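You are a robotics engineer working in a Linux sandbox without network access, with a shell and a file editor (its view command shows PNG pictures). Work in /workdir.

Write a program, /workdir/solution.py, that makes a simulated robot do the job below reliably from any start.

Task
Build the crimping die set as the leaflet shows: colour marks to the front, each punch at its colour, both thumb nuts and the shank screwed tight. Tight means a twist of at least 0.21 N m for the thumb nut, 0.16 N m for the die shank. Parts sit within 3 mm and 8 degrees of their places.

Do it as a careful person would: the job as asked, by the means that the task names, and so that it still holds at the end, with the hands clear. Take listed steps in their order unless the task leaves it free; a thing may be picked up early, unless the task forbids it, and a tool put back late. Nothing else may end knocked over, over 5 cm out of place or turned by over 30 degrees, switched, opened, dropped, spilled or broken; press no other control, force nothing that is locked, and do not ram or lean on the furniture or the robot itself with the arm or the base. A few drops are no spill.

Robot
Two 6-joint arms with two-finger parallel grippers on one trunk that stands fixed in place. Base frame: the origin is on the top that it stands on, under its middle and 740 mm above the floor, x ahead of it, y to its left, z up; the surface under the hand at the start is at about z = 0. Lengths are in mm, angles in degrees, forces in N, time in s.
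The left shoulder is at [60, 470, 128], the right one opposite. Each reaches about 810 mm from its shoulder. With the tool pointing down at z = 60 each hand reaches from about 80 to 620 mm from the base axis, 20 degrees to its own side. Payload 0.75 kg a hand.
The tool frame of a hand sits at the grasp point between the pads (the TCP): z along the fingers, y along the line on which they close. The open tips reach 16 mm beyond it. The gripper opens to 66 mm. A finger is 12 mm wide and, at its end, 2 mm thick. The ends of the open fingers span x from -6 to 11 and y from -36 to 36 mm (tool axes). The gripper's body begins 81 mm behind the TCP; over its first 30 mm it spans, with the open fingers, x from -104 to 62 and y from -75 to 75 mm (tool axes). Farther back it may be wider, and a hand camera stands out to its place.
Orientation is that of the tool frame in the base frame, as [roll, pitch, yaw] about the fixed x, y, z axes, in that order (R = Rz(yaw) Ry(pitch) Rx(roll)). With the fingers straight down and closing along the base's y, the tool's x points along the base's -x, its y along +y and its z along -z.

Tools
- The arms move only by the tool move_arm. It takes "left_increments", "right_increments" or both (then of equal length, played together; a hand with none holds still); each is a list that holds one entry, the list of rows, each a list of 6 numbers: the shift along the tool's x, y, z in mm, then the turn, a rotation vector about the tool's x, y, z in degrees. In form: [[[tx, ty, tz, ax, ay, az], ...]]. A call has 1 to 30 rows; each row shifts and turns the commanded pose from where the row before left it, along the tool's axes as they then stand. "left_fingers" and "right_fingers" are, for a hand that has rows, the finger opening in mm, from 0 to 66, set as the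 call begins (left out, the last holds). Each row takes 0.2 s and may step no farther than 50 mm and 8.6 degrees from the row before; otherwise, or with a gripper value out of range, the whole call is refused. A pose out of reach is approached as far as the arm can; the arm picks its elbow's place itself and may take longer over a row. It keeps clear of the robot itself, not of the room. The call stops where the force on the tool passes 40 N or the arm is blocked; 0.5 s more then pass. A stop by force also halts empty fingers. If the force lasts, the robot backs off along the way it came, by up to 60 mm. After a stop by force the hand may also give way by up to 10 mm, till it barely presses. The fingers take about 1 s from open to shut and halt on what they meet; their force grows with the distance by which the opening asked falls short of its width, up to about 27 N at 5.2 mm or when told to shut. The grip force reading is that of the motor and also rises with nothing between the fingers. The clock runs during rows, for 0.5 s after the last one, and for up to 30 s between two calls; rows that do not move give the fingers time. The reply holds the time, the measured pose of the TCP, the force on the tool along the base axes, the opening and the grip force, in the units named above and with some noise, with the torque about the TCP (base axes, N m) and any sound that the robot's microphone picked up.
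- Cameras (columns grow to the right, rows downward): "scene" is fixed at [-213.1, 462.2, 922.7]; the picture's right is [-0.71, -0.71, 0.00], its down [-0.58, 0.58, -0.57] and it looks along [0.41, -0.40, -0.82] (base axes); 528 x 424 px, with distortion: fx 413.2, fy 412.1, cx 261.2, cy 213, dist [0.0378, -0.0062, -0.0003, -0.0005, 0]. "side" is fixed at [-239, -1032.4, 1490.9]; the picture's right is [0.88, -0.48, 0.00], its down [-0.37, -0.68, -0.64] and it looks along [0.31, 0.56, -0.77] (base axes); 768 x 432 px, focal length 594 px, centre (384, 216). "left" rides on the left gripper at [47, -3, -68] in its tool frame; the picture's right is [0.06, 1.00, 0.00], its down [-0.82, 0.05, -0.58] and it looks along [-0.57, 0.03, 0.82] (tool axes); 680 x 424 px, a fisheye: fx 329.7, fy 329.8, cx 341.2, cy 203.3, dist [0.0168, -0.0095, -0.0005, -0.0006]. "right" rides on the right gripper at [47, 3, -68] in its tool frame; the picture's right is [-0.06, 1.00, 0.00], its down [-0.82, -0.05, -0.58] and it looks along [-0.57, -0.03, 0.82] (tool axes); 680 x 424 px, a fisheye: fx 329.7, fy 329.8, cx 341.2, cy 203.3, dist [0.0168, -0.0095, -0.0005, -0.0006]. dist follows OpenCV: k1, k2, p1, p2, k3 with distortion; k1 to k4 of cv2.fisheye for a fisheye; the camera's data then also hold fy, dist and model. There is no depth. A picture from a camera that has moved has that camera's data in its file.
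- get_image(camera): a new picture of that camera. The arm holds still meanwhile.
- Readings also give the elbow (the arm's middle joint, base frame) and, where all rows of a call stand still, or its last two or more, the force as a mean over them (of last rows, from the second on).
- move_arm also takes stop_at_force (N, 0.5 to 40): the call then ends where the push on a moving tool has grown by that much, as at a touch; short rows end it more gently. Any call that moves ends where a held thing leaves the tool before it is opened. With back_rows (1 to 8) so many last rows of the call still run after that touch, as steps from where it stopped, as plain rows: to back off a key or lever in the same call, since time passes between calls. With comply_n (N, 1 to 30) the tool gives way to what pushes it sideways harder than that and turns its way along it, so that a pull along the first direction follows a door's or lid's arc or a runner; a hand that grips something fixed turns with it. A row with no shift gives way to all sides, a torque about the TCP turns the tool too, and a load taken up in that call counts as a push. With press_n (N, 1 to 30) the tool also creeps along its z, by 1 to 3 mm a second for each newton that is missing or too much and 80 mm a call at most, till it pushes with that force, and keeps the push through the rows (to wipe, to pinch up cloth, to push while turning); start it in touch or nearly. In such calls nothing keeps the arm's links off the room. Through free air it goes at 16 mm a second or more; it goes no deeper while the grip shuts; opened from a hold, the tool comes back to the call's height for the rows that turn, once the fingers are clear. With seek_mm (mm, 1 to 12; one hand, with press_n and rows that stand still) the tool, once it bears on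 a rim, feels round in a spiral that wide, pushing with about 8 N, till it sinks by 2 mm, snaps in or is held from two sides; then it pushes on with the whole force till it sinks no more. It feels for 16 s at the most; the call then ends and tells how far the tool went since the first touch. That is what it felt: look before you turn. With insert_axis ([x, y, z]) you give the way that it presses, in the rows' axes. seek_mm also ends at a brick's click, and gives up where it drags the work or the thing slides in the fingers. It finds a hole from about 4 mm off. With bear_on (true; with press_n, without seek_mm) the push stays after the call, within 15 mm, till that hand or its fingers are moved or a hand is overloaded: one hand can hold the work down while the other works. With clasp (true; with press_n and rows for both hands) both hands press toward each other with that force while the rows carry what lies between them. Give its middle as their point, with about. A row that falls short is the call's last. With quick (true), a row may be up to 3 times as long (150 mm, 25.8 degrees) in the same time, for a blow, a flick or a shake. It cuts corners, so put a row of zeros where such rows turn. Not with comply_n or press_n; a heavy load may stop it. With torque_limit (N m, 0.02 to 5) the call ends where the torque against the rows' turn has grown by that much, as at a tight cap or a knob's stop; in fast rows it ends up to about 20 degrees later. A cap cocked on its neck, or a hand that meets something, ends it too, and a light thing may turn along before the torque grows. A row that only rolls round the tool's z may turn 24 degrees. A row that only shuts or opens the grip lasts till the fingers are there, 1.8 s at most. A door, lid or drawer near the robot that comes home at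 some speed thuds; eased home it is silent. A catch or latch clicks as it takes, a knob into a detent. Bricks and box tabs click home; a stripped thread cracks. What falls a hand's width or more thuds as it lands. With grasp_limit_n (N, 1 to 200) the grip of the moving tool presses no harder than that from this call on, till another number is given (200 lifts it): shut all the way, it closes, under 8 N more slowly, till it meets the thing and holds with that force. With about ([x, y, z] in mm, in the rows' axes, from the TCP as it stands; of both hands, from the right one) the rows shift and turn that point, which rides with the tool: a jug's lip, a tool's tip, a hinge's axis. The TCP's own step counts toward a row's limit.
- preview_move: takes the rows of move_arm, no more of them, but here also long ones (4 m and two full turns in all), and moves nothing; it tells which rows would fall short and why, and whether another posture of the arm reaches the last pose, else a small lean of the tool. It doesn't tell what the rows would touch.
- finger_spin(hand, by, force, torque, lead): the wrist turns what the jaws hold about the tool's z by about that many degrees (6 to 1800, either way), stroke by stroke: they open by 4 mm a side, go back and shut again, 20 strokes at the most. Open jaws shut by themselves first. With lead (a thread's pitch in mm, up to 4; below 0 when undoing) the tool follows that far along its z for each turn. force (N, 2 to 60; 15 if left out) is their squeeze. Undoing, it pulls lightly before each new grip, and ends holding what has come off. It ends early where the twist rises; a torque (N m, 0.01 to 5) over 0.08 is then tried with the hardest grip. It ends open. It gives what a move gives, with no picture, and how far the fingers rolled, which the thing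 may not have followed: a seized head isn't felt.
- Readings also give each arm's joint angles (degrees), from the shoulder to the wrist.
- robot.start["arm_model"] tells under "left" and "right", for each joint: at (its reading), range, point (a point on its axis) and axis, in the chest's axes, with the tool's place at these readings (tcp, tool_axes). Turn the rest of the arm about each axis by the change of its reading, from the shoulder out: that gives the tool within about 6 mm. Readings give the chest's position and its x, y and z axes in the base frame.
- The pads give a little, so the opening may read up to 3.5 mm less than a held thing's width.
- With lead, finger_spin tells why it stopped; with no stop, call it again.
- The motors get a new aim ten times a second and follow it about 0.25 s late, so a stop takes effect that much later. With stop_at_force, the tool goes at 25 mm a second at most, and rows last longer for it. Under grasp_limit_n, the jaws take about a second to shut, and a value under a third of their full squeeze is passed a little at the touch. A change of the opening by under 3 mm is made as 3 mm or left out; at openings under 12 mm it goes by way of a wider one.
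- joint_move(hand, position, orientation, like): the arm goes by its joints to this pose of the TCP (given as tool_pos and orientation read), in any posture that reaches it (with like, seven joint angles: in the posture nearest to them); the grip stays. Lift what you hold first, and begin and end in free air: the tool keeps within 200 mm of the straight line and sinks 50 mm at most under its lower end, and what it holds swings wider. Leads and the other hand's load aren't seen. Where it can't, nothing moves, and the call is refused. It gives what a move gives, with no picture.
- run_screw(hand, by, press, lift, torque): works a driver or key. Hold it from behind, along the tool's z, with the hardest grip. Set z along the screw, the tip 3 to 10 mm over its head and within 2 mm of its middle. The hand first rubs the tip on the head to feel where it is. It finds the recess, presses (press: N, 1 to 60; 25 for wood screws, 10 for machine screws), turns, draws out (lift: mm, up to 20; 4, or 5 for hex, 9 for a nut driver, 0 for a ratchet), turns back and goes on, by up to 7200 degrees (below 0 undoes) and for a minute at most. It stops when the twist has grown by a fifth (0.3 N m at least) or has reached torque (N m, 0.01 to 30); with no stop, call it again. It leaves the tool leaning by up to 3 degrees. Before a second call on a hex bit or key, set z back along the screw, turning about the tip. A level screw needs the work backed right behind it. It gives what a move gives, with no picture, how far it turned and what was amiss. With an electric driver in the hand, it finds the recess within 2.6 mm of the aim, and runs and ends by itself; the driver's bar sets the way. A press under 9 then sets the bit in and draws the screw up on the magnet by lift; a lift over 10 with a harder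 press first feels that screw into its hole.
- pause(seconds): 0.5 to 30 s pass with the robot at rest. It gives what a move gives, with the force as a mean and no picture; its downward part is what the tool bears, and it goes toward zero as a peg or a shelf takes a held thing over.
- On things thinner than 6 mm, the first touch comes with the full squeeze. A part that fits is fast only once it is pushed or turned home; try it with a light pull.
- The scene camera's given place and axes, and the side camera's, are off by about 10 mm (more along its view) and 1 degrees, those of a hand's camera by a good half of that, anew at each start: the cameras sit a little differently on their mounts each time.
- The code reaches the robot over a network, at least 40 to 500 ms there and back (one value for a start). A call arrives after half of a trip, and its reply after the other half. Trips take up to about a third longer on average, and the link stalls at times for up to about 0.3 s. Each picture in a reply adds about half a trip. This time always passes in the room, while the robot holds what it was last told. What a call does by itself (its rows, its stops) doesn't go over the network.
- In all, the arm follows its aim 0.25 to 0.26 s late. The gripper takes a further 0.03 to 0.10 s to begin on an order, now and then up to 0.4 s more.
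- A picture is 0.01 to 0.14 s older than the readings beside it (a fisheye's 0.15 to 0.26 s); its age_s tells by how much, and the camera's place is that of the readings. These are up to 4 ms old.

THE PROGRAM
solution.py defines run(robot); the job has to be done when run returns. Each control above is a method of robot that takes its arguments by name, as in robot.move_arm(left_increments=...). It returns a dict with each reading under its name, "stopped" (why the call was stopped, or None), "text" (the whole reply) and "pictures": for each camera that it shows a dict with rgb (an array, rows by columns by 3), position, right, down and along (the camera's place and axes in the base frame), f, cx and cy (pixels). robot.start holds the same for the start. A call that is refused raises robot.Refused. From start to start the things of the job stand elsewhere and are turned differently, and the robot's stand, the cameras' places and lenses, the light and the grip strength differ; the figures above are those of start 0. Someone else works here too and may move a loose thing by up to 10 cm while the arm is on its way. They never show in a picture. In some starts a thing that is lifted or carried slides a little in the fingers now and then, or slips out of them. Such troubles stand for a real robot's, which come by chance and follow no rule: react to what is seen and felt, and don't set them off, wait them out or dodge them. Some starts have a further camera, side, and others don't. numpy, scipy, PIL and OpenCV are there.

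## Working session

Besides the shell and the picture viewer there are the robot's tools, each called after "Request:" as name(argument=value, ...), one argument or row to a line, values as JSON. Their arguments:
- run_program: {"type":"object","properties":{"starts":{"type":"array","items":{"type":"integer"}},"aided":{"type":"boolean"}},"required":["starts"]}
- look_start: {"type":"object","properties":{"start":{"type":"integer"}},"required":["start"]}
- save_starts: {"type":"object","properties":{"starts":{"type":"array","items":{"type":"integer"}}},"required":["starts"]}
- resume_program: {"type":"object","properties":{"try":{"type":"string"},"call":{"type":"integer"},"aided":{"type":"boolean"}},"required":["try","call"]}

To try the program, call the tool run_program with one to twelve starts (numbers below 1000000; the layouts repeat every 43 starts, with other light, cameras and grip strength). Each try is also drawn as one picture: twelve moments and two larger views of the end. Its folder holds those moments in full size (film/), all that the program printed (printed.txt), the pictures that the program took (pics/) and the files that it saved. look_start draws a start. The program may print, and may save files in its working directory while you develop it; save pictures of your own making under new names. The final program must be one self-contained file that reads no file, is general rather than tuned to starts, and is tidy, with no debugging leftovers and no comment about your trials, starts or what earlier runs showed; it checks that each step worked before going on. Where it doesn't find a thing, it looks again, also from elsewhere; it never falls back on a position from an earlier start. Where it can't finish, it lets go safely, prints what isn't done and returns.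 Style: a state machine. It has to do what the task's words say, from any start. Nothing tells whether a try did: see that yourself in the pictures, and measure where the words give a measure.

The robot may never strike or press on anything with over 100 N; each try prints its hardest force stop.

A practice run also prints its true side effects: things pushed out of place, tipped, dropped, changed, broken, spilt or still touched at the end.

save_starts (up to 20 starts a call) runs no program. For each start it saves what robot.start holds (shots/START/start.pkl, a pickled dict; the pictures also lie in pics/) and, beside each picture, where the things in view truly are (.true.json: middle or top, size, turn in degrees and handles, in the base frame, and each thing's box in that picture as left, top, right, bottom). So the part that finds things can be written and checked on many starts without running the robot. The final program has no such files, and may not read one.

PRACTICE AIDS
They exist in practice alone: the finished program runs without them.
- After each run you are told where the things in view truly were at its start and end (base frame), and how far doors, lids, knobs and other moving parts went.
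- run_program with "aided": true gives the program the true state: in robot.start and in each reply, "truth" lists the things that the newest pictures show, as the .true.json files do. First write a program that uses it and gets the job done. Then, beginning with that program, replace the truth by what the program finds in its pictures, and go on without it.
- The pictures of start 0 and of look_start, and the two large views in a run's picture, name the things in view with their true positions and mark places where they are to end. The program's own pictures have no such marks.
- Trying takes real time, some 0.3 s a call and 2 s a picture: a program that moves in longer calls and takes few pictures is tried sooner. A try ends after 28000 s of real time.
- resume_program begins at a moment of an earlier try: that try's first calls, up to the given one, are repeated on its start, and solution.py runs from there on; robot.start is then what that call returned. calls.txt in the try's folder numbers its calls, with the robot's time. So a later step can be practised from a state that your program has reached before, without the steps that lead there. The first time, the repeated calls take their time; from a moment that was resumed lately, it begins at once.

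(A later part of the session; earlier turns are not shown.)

Request:
run_program(
  starts=[30,29,6,8,15,43],
  aided=true,
)

```text
start 30: the program ran to its end; ended at 2282 s after 1322 calls; force stops 0; side effects: none; picture: runs/054_start30/film.png
truly, at the start (base frame, mm): die shoe middle [215.0, -123.0, 63.0], turned 128.0 degrees; anvil middle [176.0, 378.0, 12.0], turned -142.0 degrees; strip guide middle [130.0, 283.0, 10.0], turned -117.0 degrees; stop post middle [342.0, 337.0, 20.0], turned 13.0 degrees; die spring middle [504.0, -83.0, 25.0], turned 1.0 degrees; guide bush middle [196.0, 58.0, 14.0], turned -125.0 degrees; strip guide middle [287.0, 251.0, 10.0], turned -162.0 degrees; stop post middle [410.0, 173.0, 20.0], turned 34.0 degrees; die spring middle [452.0, 75.0, 25.0], turned 88.0 degrees; guide bush middle [348.0, 53.0, 14.0], turned 155.0 degrees; punch plate middle [523.0, 291.0, 6.0], turned -62.0 degrees; wire punch middle [248.0, -438.0, 26.0], turned -106.0 degrees; sleeve punch middle [271.0, -357.0, 26.0], turned -106.0 degrees; trim punch middle [260.0, -398.0, 26.0], turned -106.0 degrees; top plate middle [418.0, -166.0, 11.0], turned -82.0 degrees; thumb nut middle [422.0, -334.0, 8.0], turned 123.0 degrees
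truly, at the end (base frame, mm): die shoe middle [216.0, -123.0, 63.0], turned 127.0 degrees; anvil middle [216.0, -123.0, 34.0], turned -53.0 degrees; strip guide middle [186.0, -147.0, 32.0], turned 127.0 degrees; stop post middle [245.0, -161.0, 42.0], turned -53.0 degrees; die spring middle [263.0, -183.0, 47.0], turned 38.0 degrees; guide bush middle [262.0, -183.0, 86.0], turned -143.0 degrees; strip guide middle [246.0, -100.0, 32.0], turned 127.0 degrees; stop post middle [186.0, -85.0, 42.0], turned -143.0 degrees; die spring middle [170.0, -63.0, 47.0], turned 52.0 degrees; guide bush middle [170.0, -63.0, 86.0], turned -133.0 degrees; punch plate middle [216.0, -124.0, 83.0], turned 127.0 degrees; wire punch middle [229.0, -144.0, 77.0], turned -53.0 degrees; sleeve punch middle [216.0, -124.0, 77.0], turned -9.0 degrees; trim punch middle [201.0, -105.0, 77.0], turned 8.0 degrees; top plate middle [216.0, -123.0, 110.0], turned -52.0 degrees; thumb nut middle [169.0, -63.0, 117.0], turned 149.0 degrees
align: the left arm was stopped on its way
The die set is built.

start 29: the program ran to its end; ended at 2178 s after 1390 calls; force stops 0; side effects: none; picture: runs/054_start29/film.png
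truly, at the start (base frame, mm): die shoe middle [234.0, -89.0, 63.0], turned 83.0 degrees; anvil middle [97.0, 216.0, 12.0], turned -176.0 degrees; strip guide middle [391.0, 218.0, 10.0], turned -88.0 degrees; stop post middle [349.0, 254.0, 20.0], turned -118.0 degrees; die spring middle [259.0, 195.0, 25.0], turned 118.0 degrees; guide bush middle [457.0, 336.0, 14.0], turned 17.0 degrees; strip guide middle [142.0, 354.0, 10.0], turned 168.0 degrees; stop post middle [326.0, 10.0, 20.0], turned -69.0 degrees; die spring middle [305.0, 65.0, 25.0], turned -6.0 degrees; guide bush middle [331.0, 193.0, 14.0], turned 123.0 degrees; punch plate middle [399.0, 31.0, 6.0], turned -92.0 degrees; wire punch middle [154.0, -325.0, 26.0], turned -73.0 degrees; sleeve punch middle [130.0, -245.0, 26.0], turned -73.0 degrees; trim punch middle [142.0, -285.0, 26.0], turned -73.0 degrees; top plate middle [404.0, -235.0, 11.0], turned -101.0 degrees; thumb nut middle [232.0, -276.0, 8.0], turned -85.0 degrees
truly, at the end (base frame, mm): die shoe middle [234.0, -89.0, 63.0], turned 83.0 degrees; anvil middle [234.0, -89.0, 34.0], turned -96.0 degrees; strip guide middle [197.0, -85.0, 32.0], turned -96.0 degrees; stop post middle [229.0, -137.0, 42.0], turned -175.0 degrees; die spring middle [226.0, -164.0, 47.0], turned 173.0 degrees; guide bush middle [225.0, -164.0, 86.0], turned 174.0 degrees; strip guide middle [273.0, -93.0, 32.0], turned -96.0 degrees; stop post middle [240.0, -41.0, 42.0], turned -41.0 degrees; die spring middle [243.0, -13.0, 47.0], turned -47.0 degrees; guide bush middle [243.0, -13.0, 86.0], turned 123.0 degrees; punch plate middle [234.0, -87.0, 83.0], turned 84.0 degrees; wire punch middle [231.0, -111.0, 77.0], turned -75.0 degrees; sleeve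 punch middle [234.0, -87.0, 77.0], turned -84.0 degrees; trim punch middle [236.0, -63.0, 77.0], turned -60.0 degrees; top plate middle [235.0, -89.0, 110.0], turned -97.0 degrees; thumb nut middle [243.0, -13.0, 117.0], turned -68.0 degrees
lift: the right arm was stopped
align: the right arm was stopped on its way
align: the right arm was stopped on its way
approach: the top plate lies otherwise than planned
The die set is built.

start 6: the program ran to its end; ended at 1329 s after 780 calls; force stops 0; side effects: none; picture: runs/054_start6/film.png
truly, at the start (base frame, mm): die shoe middle [273.0, -161.0, 63.0], turned -102.0 degrees; anvil middle [94.0, -78.0, 12.0], turned -95.0 degrees; strip guide middle [393.0, 156.0, 10.0], turned -136.0 degrees; stop post middle [85.0, 28.0, 20.0], turned 33.0 degrees; die spring middle [293.0, 65.0, 25.0], turned 93.0 degrees; guide bush middle [506.0, 282.0, 14.0], turned 91.0 degrees; strip guide middle [333.0, -3.0, 10.0], turned 21.0 degrees; stop post middle [226.0, 30.0, 20.0], turned -35.0 degrees; die spring middle [265.0, 252.0, 25.0], turned -69.0 degrees; guide bush middle [406.0, 240.0, 14.0], turned 95.0 degrees; punch plate middle [515.0, 69.0, 6.0], turned -92.0 degrees; wire punch middle [284.0, -413.0, 26.0], turned -66.0 degrees; sleeve punch middle [249.0, -336.0, 26.0], turned -66.0 degrees; trim punch middle [267.0, -375.0, 26.0], turned -66.0 degrees; top plate middle [475.0, -173.0, 11.0], turned 76.0 degrees; thumb nut middle [394.0, -268.0, 8.0], turned -64.0 degrees
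truly, at the end (base frame, mm): die shoe middle [273.0, -161.0, 63.0], turned -102.0 degrees; anvil middle [273.0, -160.0, 34.0], turned -102.0 degrees; strip guide middle [310.0, -168.0, 32.0], turned -103.0 degrees; stop post middle [263.0, -208.0, 42.0], turned 143.0 degrees; die spring middle [258.0, -234.0, 47.0], turned 74.0 degrees; guide bush middle [289.0, -86.0, 86.0], turned 47.0 degrees; strip guide middle [236.0, -152.0, 32.0], turned 78.0 degrees; stop post middle [284.0, -113.0, 42.0], turned -30.0 degrees; die spring middle [290.0, -86.0, 47.0], turned -124.0 degrees; guide bush middle [257.0, -235.0, 86.0], turned 92.0 degrees; punch plate middle [149.0, -134.0, 6.0], turned -91.0 degrees; wire punch middle [284.0, -413.0, 26.0], turned -66.0 degrees; sleeve punch middle [249.0, -336.0, 26.0], turned -66.0 degrees; trim punch middle [267.0, -375.0, 26.0], turned -66.0 degrees; top plate middle [475.0, -173.0, 11.0], turned 76.0 degrees; thumb nut middle [394.0, -268.0, 8.0], turned -64.0 degrees
approach: the punch plate is no longer seen under the fingers
approach: the punch plate is not where it was
align: the punch plate does not go over the pillar's end
align: the punch plate does not go over the pillar's end
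align: the punch plate does not go over the pillar's end
align: the punch plate does not go over the pillar's end
align: the punch plate does not go over the pillar's end
align: the punch plate does not go over the pillar's end
Not done: punch plate, red punch, yellow punch, green punch, top plate, thumb nut, thumb nut, shank

start 8: the program ran to its end; ended at 1936 s after 1217 calls; force stops 0; side effects: none; picture: runs/054_start8/film.png
truly, at the start (base frame, mm): die shoe middle [226.0, -19.0, 63.0], turned 110.0 degrees; anvil middle [285.0, 245.0, 12.0], turned -138.0 degrees; strip guide middle [353.0, 416.0, 10.0], turned 0.0 degrees; stop post middle [461.0, 404.0, 20.0], turned 124.0 degrees; die spring middle [281.0, 349.0, 25.0], turned 159.0 degrees; guide bush middle [270.0, 154.0, 14.0], turned -63.0 degrees; strip guide middle [97.0, 154.0, 10.0], turned -53.0 degrees; stop post middle [137.0, 296.0, 20.0], turned -7.0 degrees; die spring middle [393.0, 337.0, 25.0], turned 110.0 degrees; guide bush middle [271.0, 427.0, 14.0], turned 1.0 degrees; punch plate middle [446.0, 129.0, 6.0], turned -119.0 degrees; wire punch middle [282.0, -286.0, 26.0], turned -61.0 degrees; sleeve punch middle [241.0, -213.0, 26.0], turned -61.0 degrees; trim punch middle [262.0, -249.0, 26.0], turned -61.0 degrees; top plate middle [424.0, -89.0, 11.0], turned 64.0 degrees; thumb nut middle [375.0, -236.0, 8.0], turned -100.0 degrees
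truly, at the end (base frame, mm): die shoe middle [226.0, -19.0, 63.0], turned 110.0 degrees; anvil middle [226.0, -19.0, 34.0], turned 110.0 degrees; strip guide middle [262.0, -6.0, 32.0], turned -69.0 degrees; stop post middle [243.0, -64.0, 42.0], turned 64.0 degrees; die spring middle [200.0, 52.0, 47.0], turned 120.0 degrees; guide bush middle [199.0, 53.0, 86.0], turned -69.0 degrees; strip guide middle [190.0, -32.0, 32.0], turned -70.0 degrees; stop post middle [209.0, 26.0, 42.0], turned -77.0 degrees; die spring middle [253.0, -90.0, 47.0], turned 70.0 degrees; guide bush middle [253.0, -90.0, 86.0], turned -24.0 degrees; punch plate middle [226.0, -18.0, 83.0], turned 111.0 degrees; wire punch middle [235.0, -41.0, 77.0], turned -24.0 degrees; sleeve punch middle [226.0, -18.0, 77.0], turned -10.0 degrees; trim punch middle [217.0, 4.0, 77.0], turned 6.0 degrees; top plate middle [226.0, -19.0, 110.0], turned 111.0 degrees; thumb nut middle [252.0, -90.0, 117.0], turned -53.0 degrees
approach: the strip guide is not where it was
The die set is built.

start 15: the program ran to its end; ended at 1935 s after 1396 calls; force stops 0; side effects: none; picture: runs/054_start15/film.png
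truly, at the start (base frame, mm): die shoe middle [185.0, 152.0, 63.0], turned 131.0 degrees; anvil middle [155.0, 344.0, 12.0], turned -52.0 degrees; strip guide middle [301.0, 316.0, 10.0], turned 148.0 degrees; stop post middle [362.0, 391.0, 20.0], turned -125.0 degrees; die spring middle [412.0, 395.0, 25.0], turned -96.0 degrees; guide bush middle [388.0, 238.0, 14.0], turned 100.0 degrees; strip guide middle [340.0, 70.0, 10.0], turned 46.0 degrees; stop post middle [475.0, 425.0, 20.0], turned 113.0 degrees; die spring middle [477.0, 314.0, 25.0], turned -128.0 degrees; guide bush middle [237.0, 312.0, 14.0], turned 169.0 degrees; punch plate middle [467.0, 91.0, 6.0], turned -101.0 degrees; wire punch middle [188.0, -249.0, 26.0], turned -106.0 degrees; sleeve punch middle [211.0, -168.0, 26.0], turned -106.0 degrees; trim punch middle [200.0, -209.0, 26.0], turned -106.0 degrees; top plate middle [266.0, -64.0, 11.0], turned 11.0 degrees; thumb nut middle [432.0, -201.0, 8.0], turned -109.0 degrees
truly, at the end (base frame, mm): die shoe middle [185.0, 152.0, 63.0], turned 131.0 degrees; anvil middle [185.0, 152.0, 34.0], turned -49.0 degrees; strip guide middle [214.0, 177.0, 32.0], turned 131.0 degrees; stop post middle [154.0, 188.0, 42.0], turned 21.0 degrees; die spring middle [136.0, 209.0, 47.0], turned -139.0 degrees; guide bush middle [235.0, 95.0, 86.0], turned 81.0 degrees; strip guide middle [157.0, 126.0, 32.0], turned 131.0 degrees; stop post middle [216.0, 116.0, 42.0], turned 63.0 degrees; die spring middle [236.0, 95.0, 47.0], turned -162.0 degrees; guide bush middle [135.0, 209.0, 86.0], turned 172.0 degrees; punch plate middle [186.0, 152.0, 83.0], turned 131.0 degrees; wire punch middle [202.0, 134.0, 77.0], turned -58.0 degrees; sleeve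 punch middle [186.0, 152.0, 77.0], turned -76.0 degrees; trim punch middle [170.0, 170.0, 77.0], turned -49.0 degrees; top plate middle [185.0, 152.0, 110.0], turned 131.0 degrees; thumb nut middle [235.0, 95.0, 117.0], turned -175.0 degrees
lift: the right arm was stopped
The die set is built.

start 43: the program ran to its end; ended at 2091 s after 1471 calls; force stops 0; side effects: none; picture: runs/054_start43/film.png
truly, at the start (base frame, mm): die shoe middle [256.0, -182.0, 63.0], turned 32.0 degrees; anvil middle [321.0, 69.0, 12.0], turned -99.0 degrees; strip guide middle [160.0, 179.0, 10.0], turned 76.0 degrees; stop post middle [390.0, -26.0, 20.0], turned -41.0 degrees; die spring middle [373.0, 17.0, 25.0], turned 176.0 degrees; guide bush middle [350.0, 225.0, 14.0], turned -38.0 degrees; strip guide middle [523.0, 363.0, 10.0], turned 151.0 degrees; stop post middle [410.0, 280.0, 20.0], turned -51.0 degrees; die spring middle [128.0, 361.0, 25.0], turned -56.0 degrees; guide bush middle [275.0, 180.0, 14.0], turned 179.0 degrees; punch plate middle [461.0, -14.0, 6.0], turned 84.0 degrees; wire punch middle [268.0, -435.0, 26.0], turned -104.0 degrees; sleeve punch middle [288.0, -354.0, 26.0], turned -104.0 degrees; trim punch middle [278.0, -394.0, 26.0], turned -104.0 degrees; top plate middle [211.0, -20.0, 11.0], turned -179.0 degrees; thumb nut middle [445.0, -241.0, 8.0], turned -76.0 degrees
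truly, at the end (base frame, mm): die shoe middle [256.0, -182.0, 63.0], turned 32.0 degrees; anvil middle [256.0, -182.0, 34.0], turned 32.0 degrees; strip guide middle [236.0, -149.0, 32.0], turned 31.0 degrees; stop post middle [297.0, -157.0, 42.0], turned -105.0 degrees; die spring middle [192.0, -221.0, 47.0], turned 180.0 degrees; guide bush middle [192.0, -222.0, 86.0], turned -103.0 degrees; strip guide middle [275.0, -214.0, 32.0], turned -149.0 degrees; stop post middle [215.0, -207.0, 42.0], turned 58.0 degrees; die spring middle [320.0, -141.0, 47.0], turned -135.0 degrees; guide bush middle [321.0, -142.0, 86.0], turned 122.0 degrees; punch plate middle [256.0, -183.0, 83.0], turned 31.0 degrees; wire punch middle [235.0, -196.0, 77.0], turned -72.0 degrees; sleeve punch middle [255.0, -183.0, 77.0], turned -102.0 degrees; trim punch middle [276.0, -172.0, 77.0], turned -87.0 degrees; top plate middle [256.0, -182.0, 110.0], turned -148.0 degrees; thumb nut middle [191.0, -222.0, 117.0], turned -52.0 degrees
approach: the anvil is no longer seen under the fingers
approach: the anvil is not where it was
lift: the right arm was stopped
The die set is built.
```

```bash
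cd /workdir && awk '/^plan punch plate/{p=1} p' runs/054_start6/notes.txt | grep -v '^== \(lift\|grasp\|choose\|recover\)' | cut -c1-150 | head -58; grep -h '^STOPPED' runs/054_start{30,29,15,43}/notes.txt | grep -v torque | cut -c1-130
```

```text
plan punch plate upright [514.6  72.8] left 11.67 upright [150.  22.   0.] [-78.5  22.  102.5  -3.1  41.6  18.4]
== approach t=911 calls=539
  part 103 punch plate upright 0.72 0.93 148 [-0.5  0.2  2.2  0.   0.2  0.3]
   close n1.0/0.0
  part 104 punch plate upright 0.00 0.03 156 [  4.7  -6.4   2.9  -4.5   3.  178.1]
TROUBLE the punch plate is no longer seen under the fingers
plan punch plate upright [514.8  73.3] left 11.65 upright [150.  22.   0.] [-78.5  22.  102.5  -3.1  41.6  18.4]
== approach t=933 calls=551
  part 105 punch plate upright 0.00 0.03 154 [ 9.5 -7.8  3.3 -2.2 -3.  -1.9]
TROUBLE the punch plate is not where it was
== search t=941 calls=556
found punch plate upright 0.71 [443.9  43.8   1.9] -86.97
identify punch plate [107, 108] [('upright', 0.5), ('upright', 0.49), ('upright', 0.29), ('upside down', 0.22), ('upside down', 0.1), ('upside down', 
plan punch plate upright [440.8  66.9] left 11.28 upright [150.   0.   0.] [-80.1  32.4  83.7   0.5  61.7  14.4]
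== approach t=955 calls=563
  part 109 punch plate upright 0.86 0.65 154 [-1.   0.2  0.9 -0.1 -0.1  0. ]
   close n1.4/6.0 n1.1/-0.6
  part 110 punch plate upright 0.86 0.60 154 [-0.1  0.1 -0.1 -0.3 -0.1  0. ]
   close g1.0/4.3 g0.6/3.1 g0.1/1.0
   lower g0.6/10.2:1 g0.7/3.4:2 g0.6/1.0:1
  gap [3.1 6.6 3.3 1.  1.  3.3] 45.80 46.00 33.10 [ 1.4 -0.4  2.3  0.2  0.1 -0. ]
  load 111 1.10 0.54 1.10 0.54 155 [ 0.2 -0.2  0.4  0.7 -0.4 -0.2]
== set_down t=985 calls=578
  load 112 1.10 0.55 1.10 0.55 155 [ 0.1 -0.  -0.   0.4 -0.   0. ]
   lower n1.6/65.6:-0 g0.6/58.6:-1 g0.5/51.8:0 g0.5/45.2:-0 g0.8/38.3:-0 g0.6/31.0:-0 g0.6/23.8:-1 g0.4/17.1:-1 g0.5/9.6:-2 g1.1/7.4:1 g1.0/6.9:6
plan punch plate upright [150.   0.] right 0.63 None [ 273.4 -158.4   77. ] [ 55.8   9.5 104.3  -2.   67.8 -25.7]
== approach t=1016 calls=596
  part 113 punch plate upright 0.75 0.57 157 [2.  1.1 2.1 0.  0.1 0.1]
   close n1.0/6.0 g0.6/-0.0
  part 114 punch plate upright 0.76 0.48 158 [ 0.3  0.3 -0.3 -0.  -0.  -0.1]
   close g0.4/4.5 g1.1/2.4 g0.8/0.0
   lower g0.2/8.9:3 g0.6/1.7:1 g1.5/-1.2:1
  gap [2.9 6.6 3.2 0.8 0.5 2.5] 45.80 46.00 33.30 [1.2 0.9 1.4 0.1 0.1 0.4]
  load 115 1.01 0.46 1.01 0.46 158 [ 0.   0.1 -0.1 -1.9 -0.1 -0.6]
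== align t=1044 calls=612
  load 116 0.99 0.46 0.99 0.46 158 [ 0.  -0.  -0.1 -0.4 -0.   0. ]
  shoe 116 0.62 271 [ 0.2  0.5 -0.2 -0.  -0.2 -0.2]
  load 117 1.00 0.46 1.00 0.46 158 [ 0.   0.  -0.  -0.1  0.   0. ]
  shoe 117 0.63 423 [ 0.1 -0.8  0.6 -0.3  0.2  0.1]
  load 118 0.95 0.47 0.95 0.47 158 [-0.1 -0.   0.1 -0.  -0.1 -0. ]
   close n2.9/10.3 g1.5/-0.5 n1.3/5.3 g0.8/-0.4
   lower g0.9/16.9:9
TROUBLE the punch plate does not go over the pillar's end
== put_down t=1074 calls=627
== set_down t=1074 calls=627
  load 119 1.02 0.46 1.02 0.46 158 [-0.   0.  -0.1 -0.2  0.1  0.1]
   lower n1.6/61.1:-1 g0.4/53.4:-1 g0.3/45.8:-1 g0.6/39.0:0 g1.4/32.3:-0 g0.2/25.1:0 g0.7/19.0:-1 g0.9/11.1:0 g0.7/8.8:-0 g0.5/7.1:7
plan punch plate upright [ 150. -110.] right 0.04 None [ 273.  -158.6   77. ] [ 55.8   9.5 104.4  -2.   67.8 -25.6]
== approach t=1103 calls=645
  part 120 punch plate upright 0.76 0.58 159 [-1.8  0.1  2.1 -0.3  0.4 -0.1]
   close n1.4/4.2 g1.1/-0.1
  part 121 punch plate upright 0.76 0.48 158 [ 0.4  0.2 -0.3 -0.1  0.  -0.1]
   close g0.5/5.2 g0.7/1.9 g0.2/-0.3
   lower g0.9/8.3:2 g0.5/2.6:1 g0.2/0.3:1
  gap [2.6 5.7 4.6 0.9 0.9 2.4] 45.80 46.00 32.80 [-0.  -0.2  0.7 -0.1 -0.1  0. ]
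  load 122 1.01 0.46 1.01 0.46 158 [ 0.3  0.  -0.3 -1.8 -0.  -0.1]
== align t=1123 calls=660
  load 123 1.00 0.46 1.00 0.46 158 [ 0.  -0.  -0.  -0.2 -0.1  0. ]
STOPPED left move_arm stopped in row 5 (left hand): the held thing left the tool; the commanded pose is now the measured one []
STOPPED right move_arm stopped in row 4 (right hand): the held thing left the tool; the commanded pose is now the measured one []
STOPPED right move_arm stopped in row 21 (right hand): the held thing left the tool; the commanded pose is now the measured one []
STOPPED right move_arm stopped in row 4 (right hand): the held thing left the tool; the commanded pose is now the measured one []
STOPPED right move_arm stopped in row 4 (right hand): the held thing left the tool; the commanded pose is now the measured one []
STOPPED right move_arm stopped in row 4 (right hand): the held thing left the tool; the commanded pose is now the measured one []
```

```bash
cd /workdir; ls; wc -l src/*.py; cat tmp/fv.py; cat tmp/ed.py
```

```text
build.py
dev
pics
runs
shots
solution.py
src
start0
tmp
   150 src/1_geometry.py
   263 src/2_shapes.py
   163 src/3_vision.py
   123 src/3b_colour.py
   127 src/4_parts.py
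   219 src/4b_finder.py
   304 src/5_arm.py
   159 src/6_bench.py
   229 src/7_plan.py
   327 src/8_cell.py
    22 src/99_dev.py
   499 src/9_job.py
  2585 total
import sys; sys.path.insert(0,'tmp')
from ov import *
KINDS={s.kind.name:s.kind for s in STEPS}
def fits(run):
    d=rdir(run);V,M,F=pickle.load(open(d+'/log.pkl','rb'));return d,V,F
def view(d,V,n):
    v=V[n];a=Arm.__new__(Arm);a.side,a.errors,a.joints,a.gap=v['side'],v['errors'],v['joints'],v['gap']
    w=View(a,np.load(f'{d}/v{n:03d}.npy'));w.n=n;return w
if __name__=='__main__':
    ims=[];half,sc,cols=float(sys.argv[1]),float(sys.argv[2]),int(sys.argv[3])
    for run,idx in zip(sys.argv[4::2],sys.argv[5::2]):
        d,V,F=fits(run)
        for n in eval(idx):
            f=[f for f in F if f[1]==n and f[0]!='shoe'];f=f[0] if f[0][0]=='load' else f[-1];v=view(d,V,n)
            ims.append(draw(v,[(KINDS[f[2]].shape,f[4],v.covers())],half,sc,label=f'{f[0]} {f[5]:.2f}'))
    mont(ims,cols)
import glob
def sub(n, a, b, c=1):
    path=glob.glob(f'/workdir/src/{str(n).split("_")[0]}_*.py')[0]
    s=open(path).read(); assert a in s, (path,a); open(path,'w').write(s.replace(a,b,c))
def method(n, name, new):
    """replace a method/function (by name) with new text"""
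    import re
    path=glob.glob(f'/workdir/src/{str(n).split("_")[0]}_*.py')[0]; L=open(path).read().split('\n')
    i=next(i for i,l in enumerate(L) if re.match(rf'\s*def {name}\(',l)); ind=len(L[i])-len(L[i].lstrip())
    j=i+1
    while j<len(L) and (not L[j].strip() or len(L[j])-len(L[j].lstrip())>ind): j+=1
    while not L[j-1].strip(): j-=1
    if not new.strip(): j+=1
    open(path,'w').write('\n'.join(L[:i]+(new.strip('\n').split('\n') if new.strip() else [])+L[j:]))
```

```bash
cd /workdir; cat src/4b_finder.py
```

```text
# ---------------------------------------------------------------- finding things

CHANCE = np.random.default_rng(0)
MAP_CELL, MAP_CORNER = 4.0, np.array([-120.0, -700.0])
MAP_POINTS = np.dstack([*np.meshgrid(np.arange(-120, 840, MAP_CELL), np.arange(-700, 700, MAP_CELL), indexing="ij"), np.zeros((240, 350))])


def bare_table(views):
    """Maps of the table: how often each cell was seen bare, and how often it was seen at all."""
    bare, seen = np.zeros((2, *MAP_POINTS.shape[:2]), np.float32)
    for view in map(copy, views):
        pixels = view.pixels(MAP_POINTS)
        shown = in_picture(pixels) * sample(view.open_pixels, pixels) * (norm(MAP_POINTS - view.camera[:3, 3], 2) < 700)
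        bare += shown * sample(view.likeness("table"), pixels)
        seen += shown
    return bare, seen


def find_leaflet(bare, seen):
    """The leaflet's pose: a rectangle of its size where the table is never seen, with bare table around it."""
    table = np.where(seen > 0.5, np.minimum(bare, 1), 0.5).astype(np.float32)
    offsets = np.dstack(np.meshgrid(np.arange(-15, 36), np.arange(-65, 66), indexing="ij")) * MAP_CELL
    best = -np.inf, None
    for yaw in range(-30, 31, 2):
        back, along = np.moveaxis(offsets @ rotation((0, 0, yaw))[:2, :2], -1, 0)
        inside = (back > 0) & (back < 70) & (abs(along) < LEAFLET_WIDTH / 2)
        around = (back > -24) & (back < 70) & (abs(along) < LEAFLET_WIDTH / 2 + 24) & ~inside
        score = cv2.matchTemplate(table, (around / around.sum() - inside / inside.sum()).astype(np.float32), cv2.TM_CCORR)
        cell = np.unravel_index(score.argmax(), score.shape)
        best = max(best, (score[cell], on_table(*MAP_CORNER + MAP_CELL * np.add(cell, (15, 65)), yaw)), key=lambda option: option[0])
    return best[1] if best[0] > 0.5 else None


def doubt_of(kind, lateral):
    return lateral, lateral, 1.2 + kind.raised / 2, 0.6, 0.6, 8


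def share_shown(view, clear, patch, place):
    pixels = view.pixels(apply(place, np.vstack(patch.corners)))
    return (in_picture(pixels) * sample(clear, pixels)).mean()


def marks_agree(view, plate):
    """How much more the punch plate's marks look as they should with this pose than turned about."""
    def agreement(place):
        spots = view.pixels(apply(place, [(x, -16.5, 12) for x in (-PUNCH_PITCH, 0, PUNCH_PITCH)]))
        return sum(sample(view.likeness(kind.colour), spot[None])[0] for kind, spot in zip(PUNCHES, spots))

    return agreement(plate) - agreement(plate @ about_z(180))


def fit_lying(view, kind, rest, place, covers):
    """Fits a part that lies about at this place; where its ends differ, it is tried both ways round."""
    fit = view.fit(rest.shape, place, covers, doubt_of(kind, 6), (3, 2, 1.5, 1.2, 1.2))
    if max(rest.yaws) < 180:
        return fit
    other = view.fit(rest.shape, fit.pose @ about_z(180), covers, doubt_of(kind, 6), (3, 2, 1.5, 1.2, 1.2))
    if kind is PUNCH_PLATE and rest.name == "upright" and abs(agreement := marks_agree(view, fit.pose)) > 0.5:
        return fit if agreement > 0 else other
    return max(fit, other, key=lambda option: option.support)


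def candidates(view, kind, rest, likeness, clear, headings=1):
    """Places in one picture where the part may lie in this way, each with a score; of each patch, the best headings."""
    height = rest.patch.bounds[..., 2].mean()
    for middle, size, area in view.blobs(likeness, 25)[:12]:
        x, y, _ = view.ground(middle, height)
        expected = cv2.contourArea(cv2.convexHull(view.pixels(np.vstack(rest.patch.corners) + (x, y, 0)).astype(np.float32)))
        if not 0.2 * expected < area < 12 * expected or norm(view.camera[:3, 3] - (x, y, 0)) > 620:
            continue
        reach = int(np.clip(size * (0.5 if area < 1.3 * expected else 1), 5, 70))
        options = [view.overlap(likeness, rest.patch, on_table(x, y, yaw), reach, clear) for yaw in rest.yaws if yaw < 180 or not kind.period]
        for score, place in sorted(options, key=lambda option: -option[0])[:headings]:
            if score > 0.35:
                fit = fit_lying(view, kind, rest, view.overlap(likeness, rest.patch, place, 3, clear)[1], view.covers())
                yield Part(kind, rest, levelled(fit.pose), score=score * fit.support * min(1.0, share_shown(view, clear, rest.patch, fit.pose) + 0.2))


class Inspection:
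    """Near pictures of a part's surroundings from several sides, to tell just how the part lies."""

    def __init__(self, kind, views, known, lookalikes):
        self.kind, self.views, self.known = kind, views, known
        self.clears = [view.clear_of(lookalikes) for view in views]
        self.likenesses = [view.likeness(kind.colour) * clear for view, clear in zip(views, self.clears)]
        self.sights = [(view, view.covers() + known) for view in views]

    def clears_at(self, point):
        return [clear * view.clear_of(self.known, norm(point - view.camera[:3, 3]) - 20) for view, clear in zip(self.views, self.clears)]

    def score(self, part, clears):
        """How well the edges and the colour of a supposed part agree with all the pictures."""
        scores, weights = [], []
        for (view, covers), likeness, clear in zip(self.sights, self.likenesses, clears):
            colour, place = view.overlap(likeness * clear, part.rest.patch, part.place, 6, clear)
            fits = [view.fit(part.rest.shape, start, covers, (2, 2, 1.5, 1, 1, 3), (3, 2, 1.5, 1.2)) for start in (part.place, place)]
            scores.append(np.sqrt(max(colour, 0.1)) * max(fit.support for fit in fits))
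            weights.append(fits[0].count)
        return np.dot(scores, weights) / (sum(weights) + 20)

    def on_table(self, point):
        """The part in each of its usual ways to lie on the table, about this point."""
        clears = self.clears_at(point)
        for view, likeness, clear in zip(self.views, self.likenesses, clears):
            near = np.float32(likeness * clear * (norm(view.ground(PIXELS, 10) - point, 2) < 75))
            for rest in self.kind.rests:
                for part in candidates(view, self.kind, rest, near, clear, 6):
                    part.score = self.score(part, clears)
                    yield part

    def seated(self, seats):
        """The part in about one of these poses."""
        for seat in seats:
            fit = fit_edges(self.sights, self.kind.shape, seat, (1.5, 1.5, 2, 2, 2, 3), (4, 3, 2, 1.5, 1.2, 1.2))
            part = lying_as(self.kind, fit.pose)
            part.score = fit.support * fit.count / (fit.count + 20)
            yield part

    def coloured_spots(self, point, reach):
        """Up to three spots in the room about the point that have the part's colour in all pictures that show them."""
        across = np.arange(-reach, reach + 1, 5.0)
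        grid = np.stack(np.meshgrid(point[0] + across, point[1] + across, np.arange(4, 140, 5.0), indexing="ij"), -1)
        hits, shown = np.zeros((2, *grid.shape[:3]))
        for view, likeness, clear in zip(self.views, self.likenesses, self.clears):
            pixels, hidden = view.pixels(grid), self.known.hides(view.camera[:3, 3], grid.reshape(-1, 3)).reshape(shown.shape)
            visible = in_picture(pixels) * sample(clear, pixels) * ~hidden
            hits, shown = hits + visible * sample(likeness, pixels), shown + visible
        density = gaussian_filter(ramp(hits / (shown + 0.6), 0.45, 0.7), 1.4)
        for _ in range(3):
            if density.max() > 0.04:
                spot = grid.reshape(-1, 3)[density.argmax()]
                near = norm(grid - spot, 3) < 26
                yield np.average(grid[near], axis=0, weights=density[near] ** 2)
                density[near] = 0

    def tumbled(self, point, reach):
        """The part turned any way, at the spots that have its colour, so that it rests on the table or on something."""
        def merit(fit):
            return fit.support * fit.count / (fit.count + 40)

        kind = self.kind
        centred = shift(z=-kind.height / 2)
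        shape, patch = kind.shape.moved(centred), (kind.patch or kind.shape).moved(centred)
        for spot in self.coloured_spots(point, reach):
            clears = self.clears_at(spot)
            colours = [(view, likeness * clear, clear) for view, likeness, clear in zip(self.views, self.likenesses, clears)]
            places = [shift(*spot) @ turn @ shift(*-patch.bounds.mean((0, 1))) for turn in all_turns(kind)]
            places.sort(key=lambda place: -sum(view.overlap(likeness, patch, place, 8, clear)[0] for view, likeness, clear in colours))
            fits = [fit_edges(self.sights, shape, place, (6, 6, 6, 15, 15, 15), (9, 7, 5, 4, 3, 2)) for place in places[:90]]
            for spread in (3.0, 2.0):
                fits = sorted(fits, key=merit)[-8:]
                fits += [fit_edges(self.sights, shape, fit.pose @ untwist(jolt), (4, 4, 4, 8, 8, 8), (5, 4, 3, 2, 1.5, 1.5))
                         for fit in fits for jolt in spread * CHANCE.normal(size=(6, 6)) * (1, 1, 1, 2.5, 2.5, 2.5)]
            for fit in sorted(fits, key=merit)[-8:]:
                surface = apply(fit.pose, np.vstack(shape.corners + [shape.edges[:, :3]]))
                if -4 < min(self.known.clearance(surface), surface[:, 2].min()) < 5:
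                    part = lying_as(kind, fit.pose @ centred)
                    part.score = self.score(part, clears) - 0.05
                    yield part


def all_turns(kind):
    """Orientations spread over all the ways in which a part can be turned."""
    slants = np.degrees(np.arccos(np.linspace(1, 0 if kind.reversible else -1, 60)))
    return [about_z(137.5 * i) @ about_y(slant) @ about_z(spin) for i, slant in enumerate(slants) for spin in range(0, kind.period or 1, 30)]


def lying_as(kind, placed):
    """The part with this pose: upright if it nearly is, or else askew."""
    if kind.reversible and placed[2, 2] < 0:
        placed = placed @ shift(z=kind.height) @ about_y(180)
    if placed[2, 2] > 0.985:
        middle = shift(z=kind.height / 2)
        return Part(kind, kind.rests[0], levelled(placed @ middle) @ inverse(kind.rests[0].part @ middle))
    place = shift(*apply(placed, (0, 0, kind.height / 2))[:2])
    return Part(kind, kind.rest("askew", inverse(place) @ placed), place)


def colour_evidence(part, views, likenesses, clears):
    """How well the part's colour is seen at its place, over all pictures that show the place; None if none does."""
    scores, weights = [], []
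    for view, likeness, clear in zip(views, likenesses, clears):
        if share_shown(view, clear, part.rest.patch, part.place) > 0.7:
            scores.append(view.overlap(likeness, part.rest.patch, part.place, 6, clear)[0])
            weights.append(norm(view.camera[:3, 3] - part.place[:3, 3]) ** -3)
    return np.average(scores, weights=weights) if scores else None


def clash(a, b):
    """Whether two supposed parts take up the same room."""
    if {a.kind, b.kind} in [{RACK, punch} for punch in PUNCHES]:
        return False
    return any(p.shape.clearance(apply(q.pose, [(0, 0, z * q.kind.height) for z in (0.2, 0.5, 0.8)])) < 1.5 for p, q in ((a, b), (b, a)))


def find_parts(views, kinds, fixtures, any_way=()):
    """All parts of these kinds that the pictures show on the table, the surest first; those in any_way may have fallen over."""
    clears = [view.clear_of(fixtures) for view in views]
    found = []
    for colour in dict.fromkeys(kind.colour for kind in kinds):
        likenesses = [view.likeness(colour) * clear for view, clear in zip(views, clears)]
        for kind in (kind for kind in kinds if kind.colour == colour):
            for rest in kind.rests if kind in any_way or kind is SHANK else kind.rests[:1]:
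                seen = [part for view, likeness, clear in zip(views, likenesses, clears) for part in candidates(view, kind, rest, likeness, clear)]
                distinct = []
                for part in sorted(seen, key=lambda part: -part.score):
                    if part.score > 0.15 and all(apart(part.place, other.place) > 12 for other in distinct):
                        distinct.append(part)
                for part in distinct:
                    evidence = colour_evidence(part, views, likenesses, clears) or 0.3
                    part.score = np.sqrt(part.score * evidence) * (1 if rest.name == "upright" or kind is SHANK else 0.93)
                found += distinct
    chosen = []
    for part in sorted(found, key=lambda part: -part.score):
        if part.score > 0.3 and not any(clash(part, other) for other in chosen):
            chosen.append(part)
    return chosen
```

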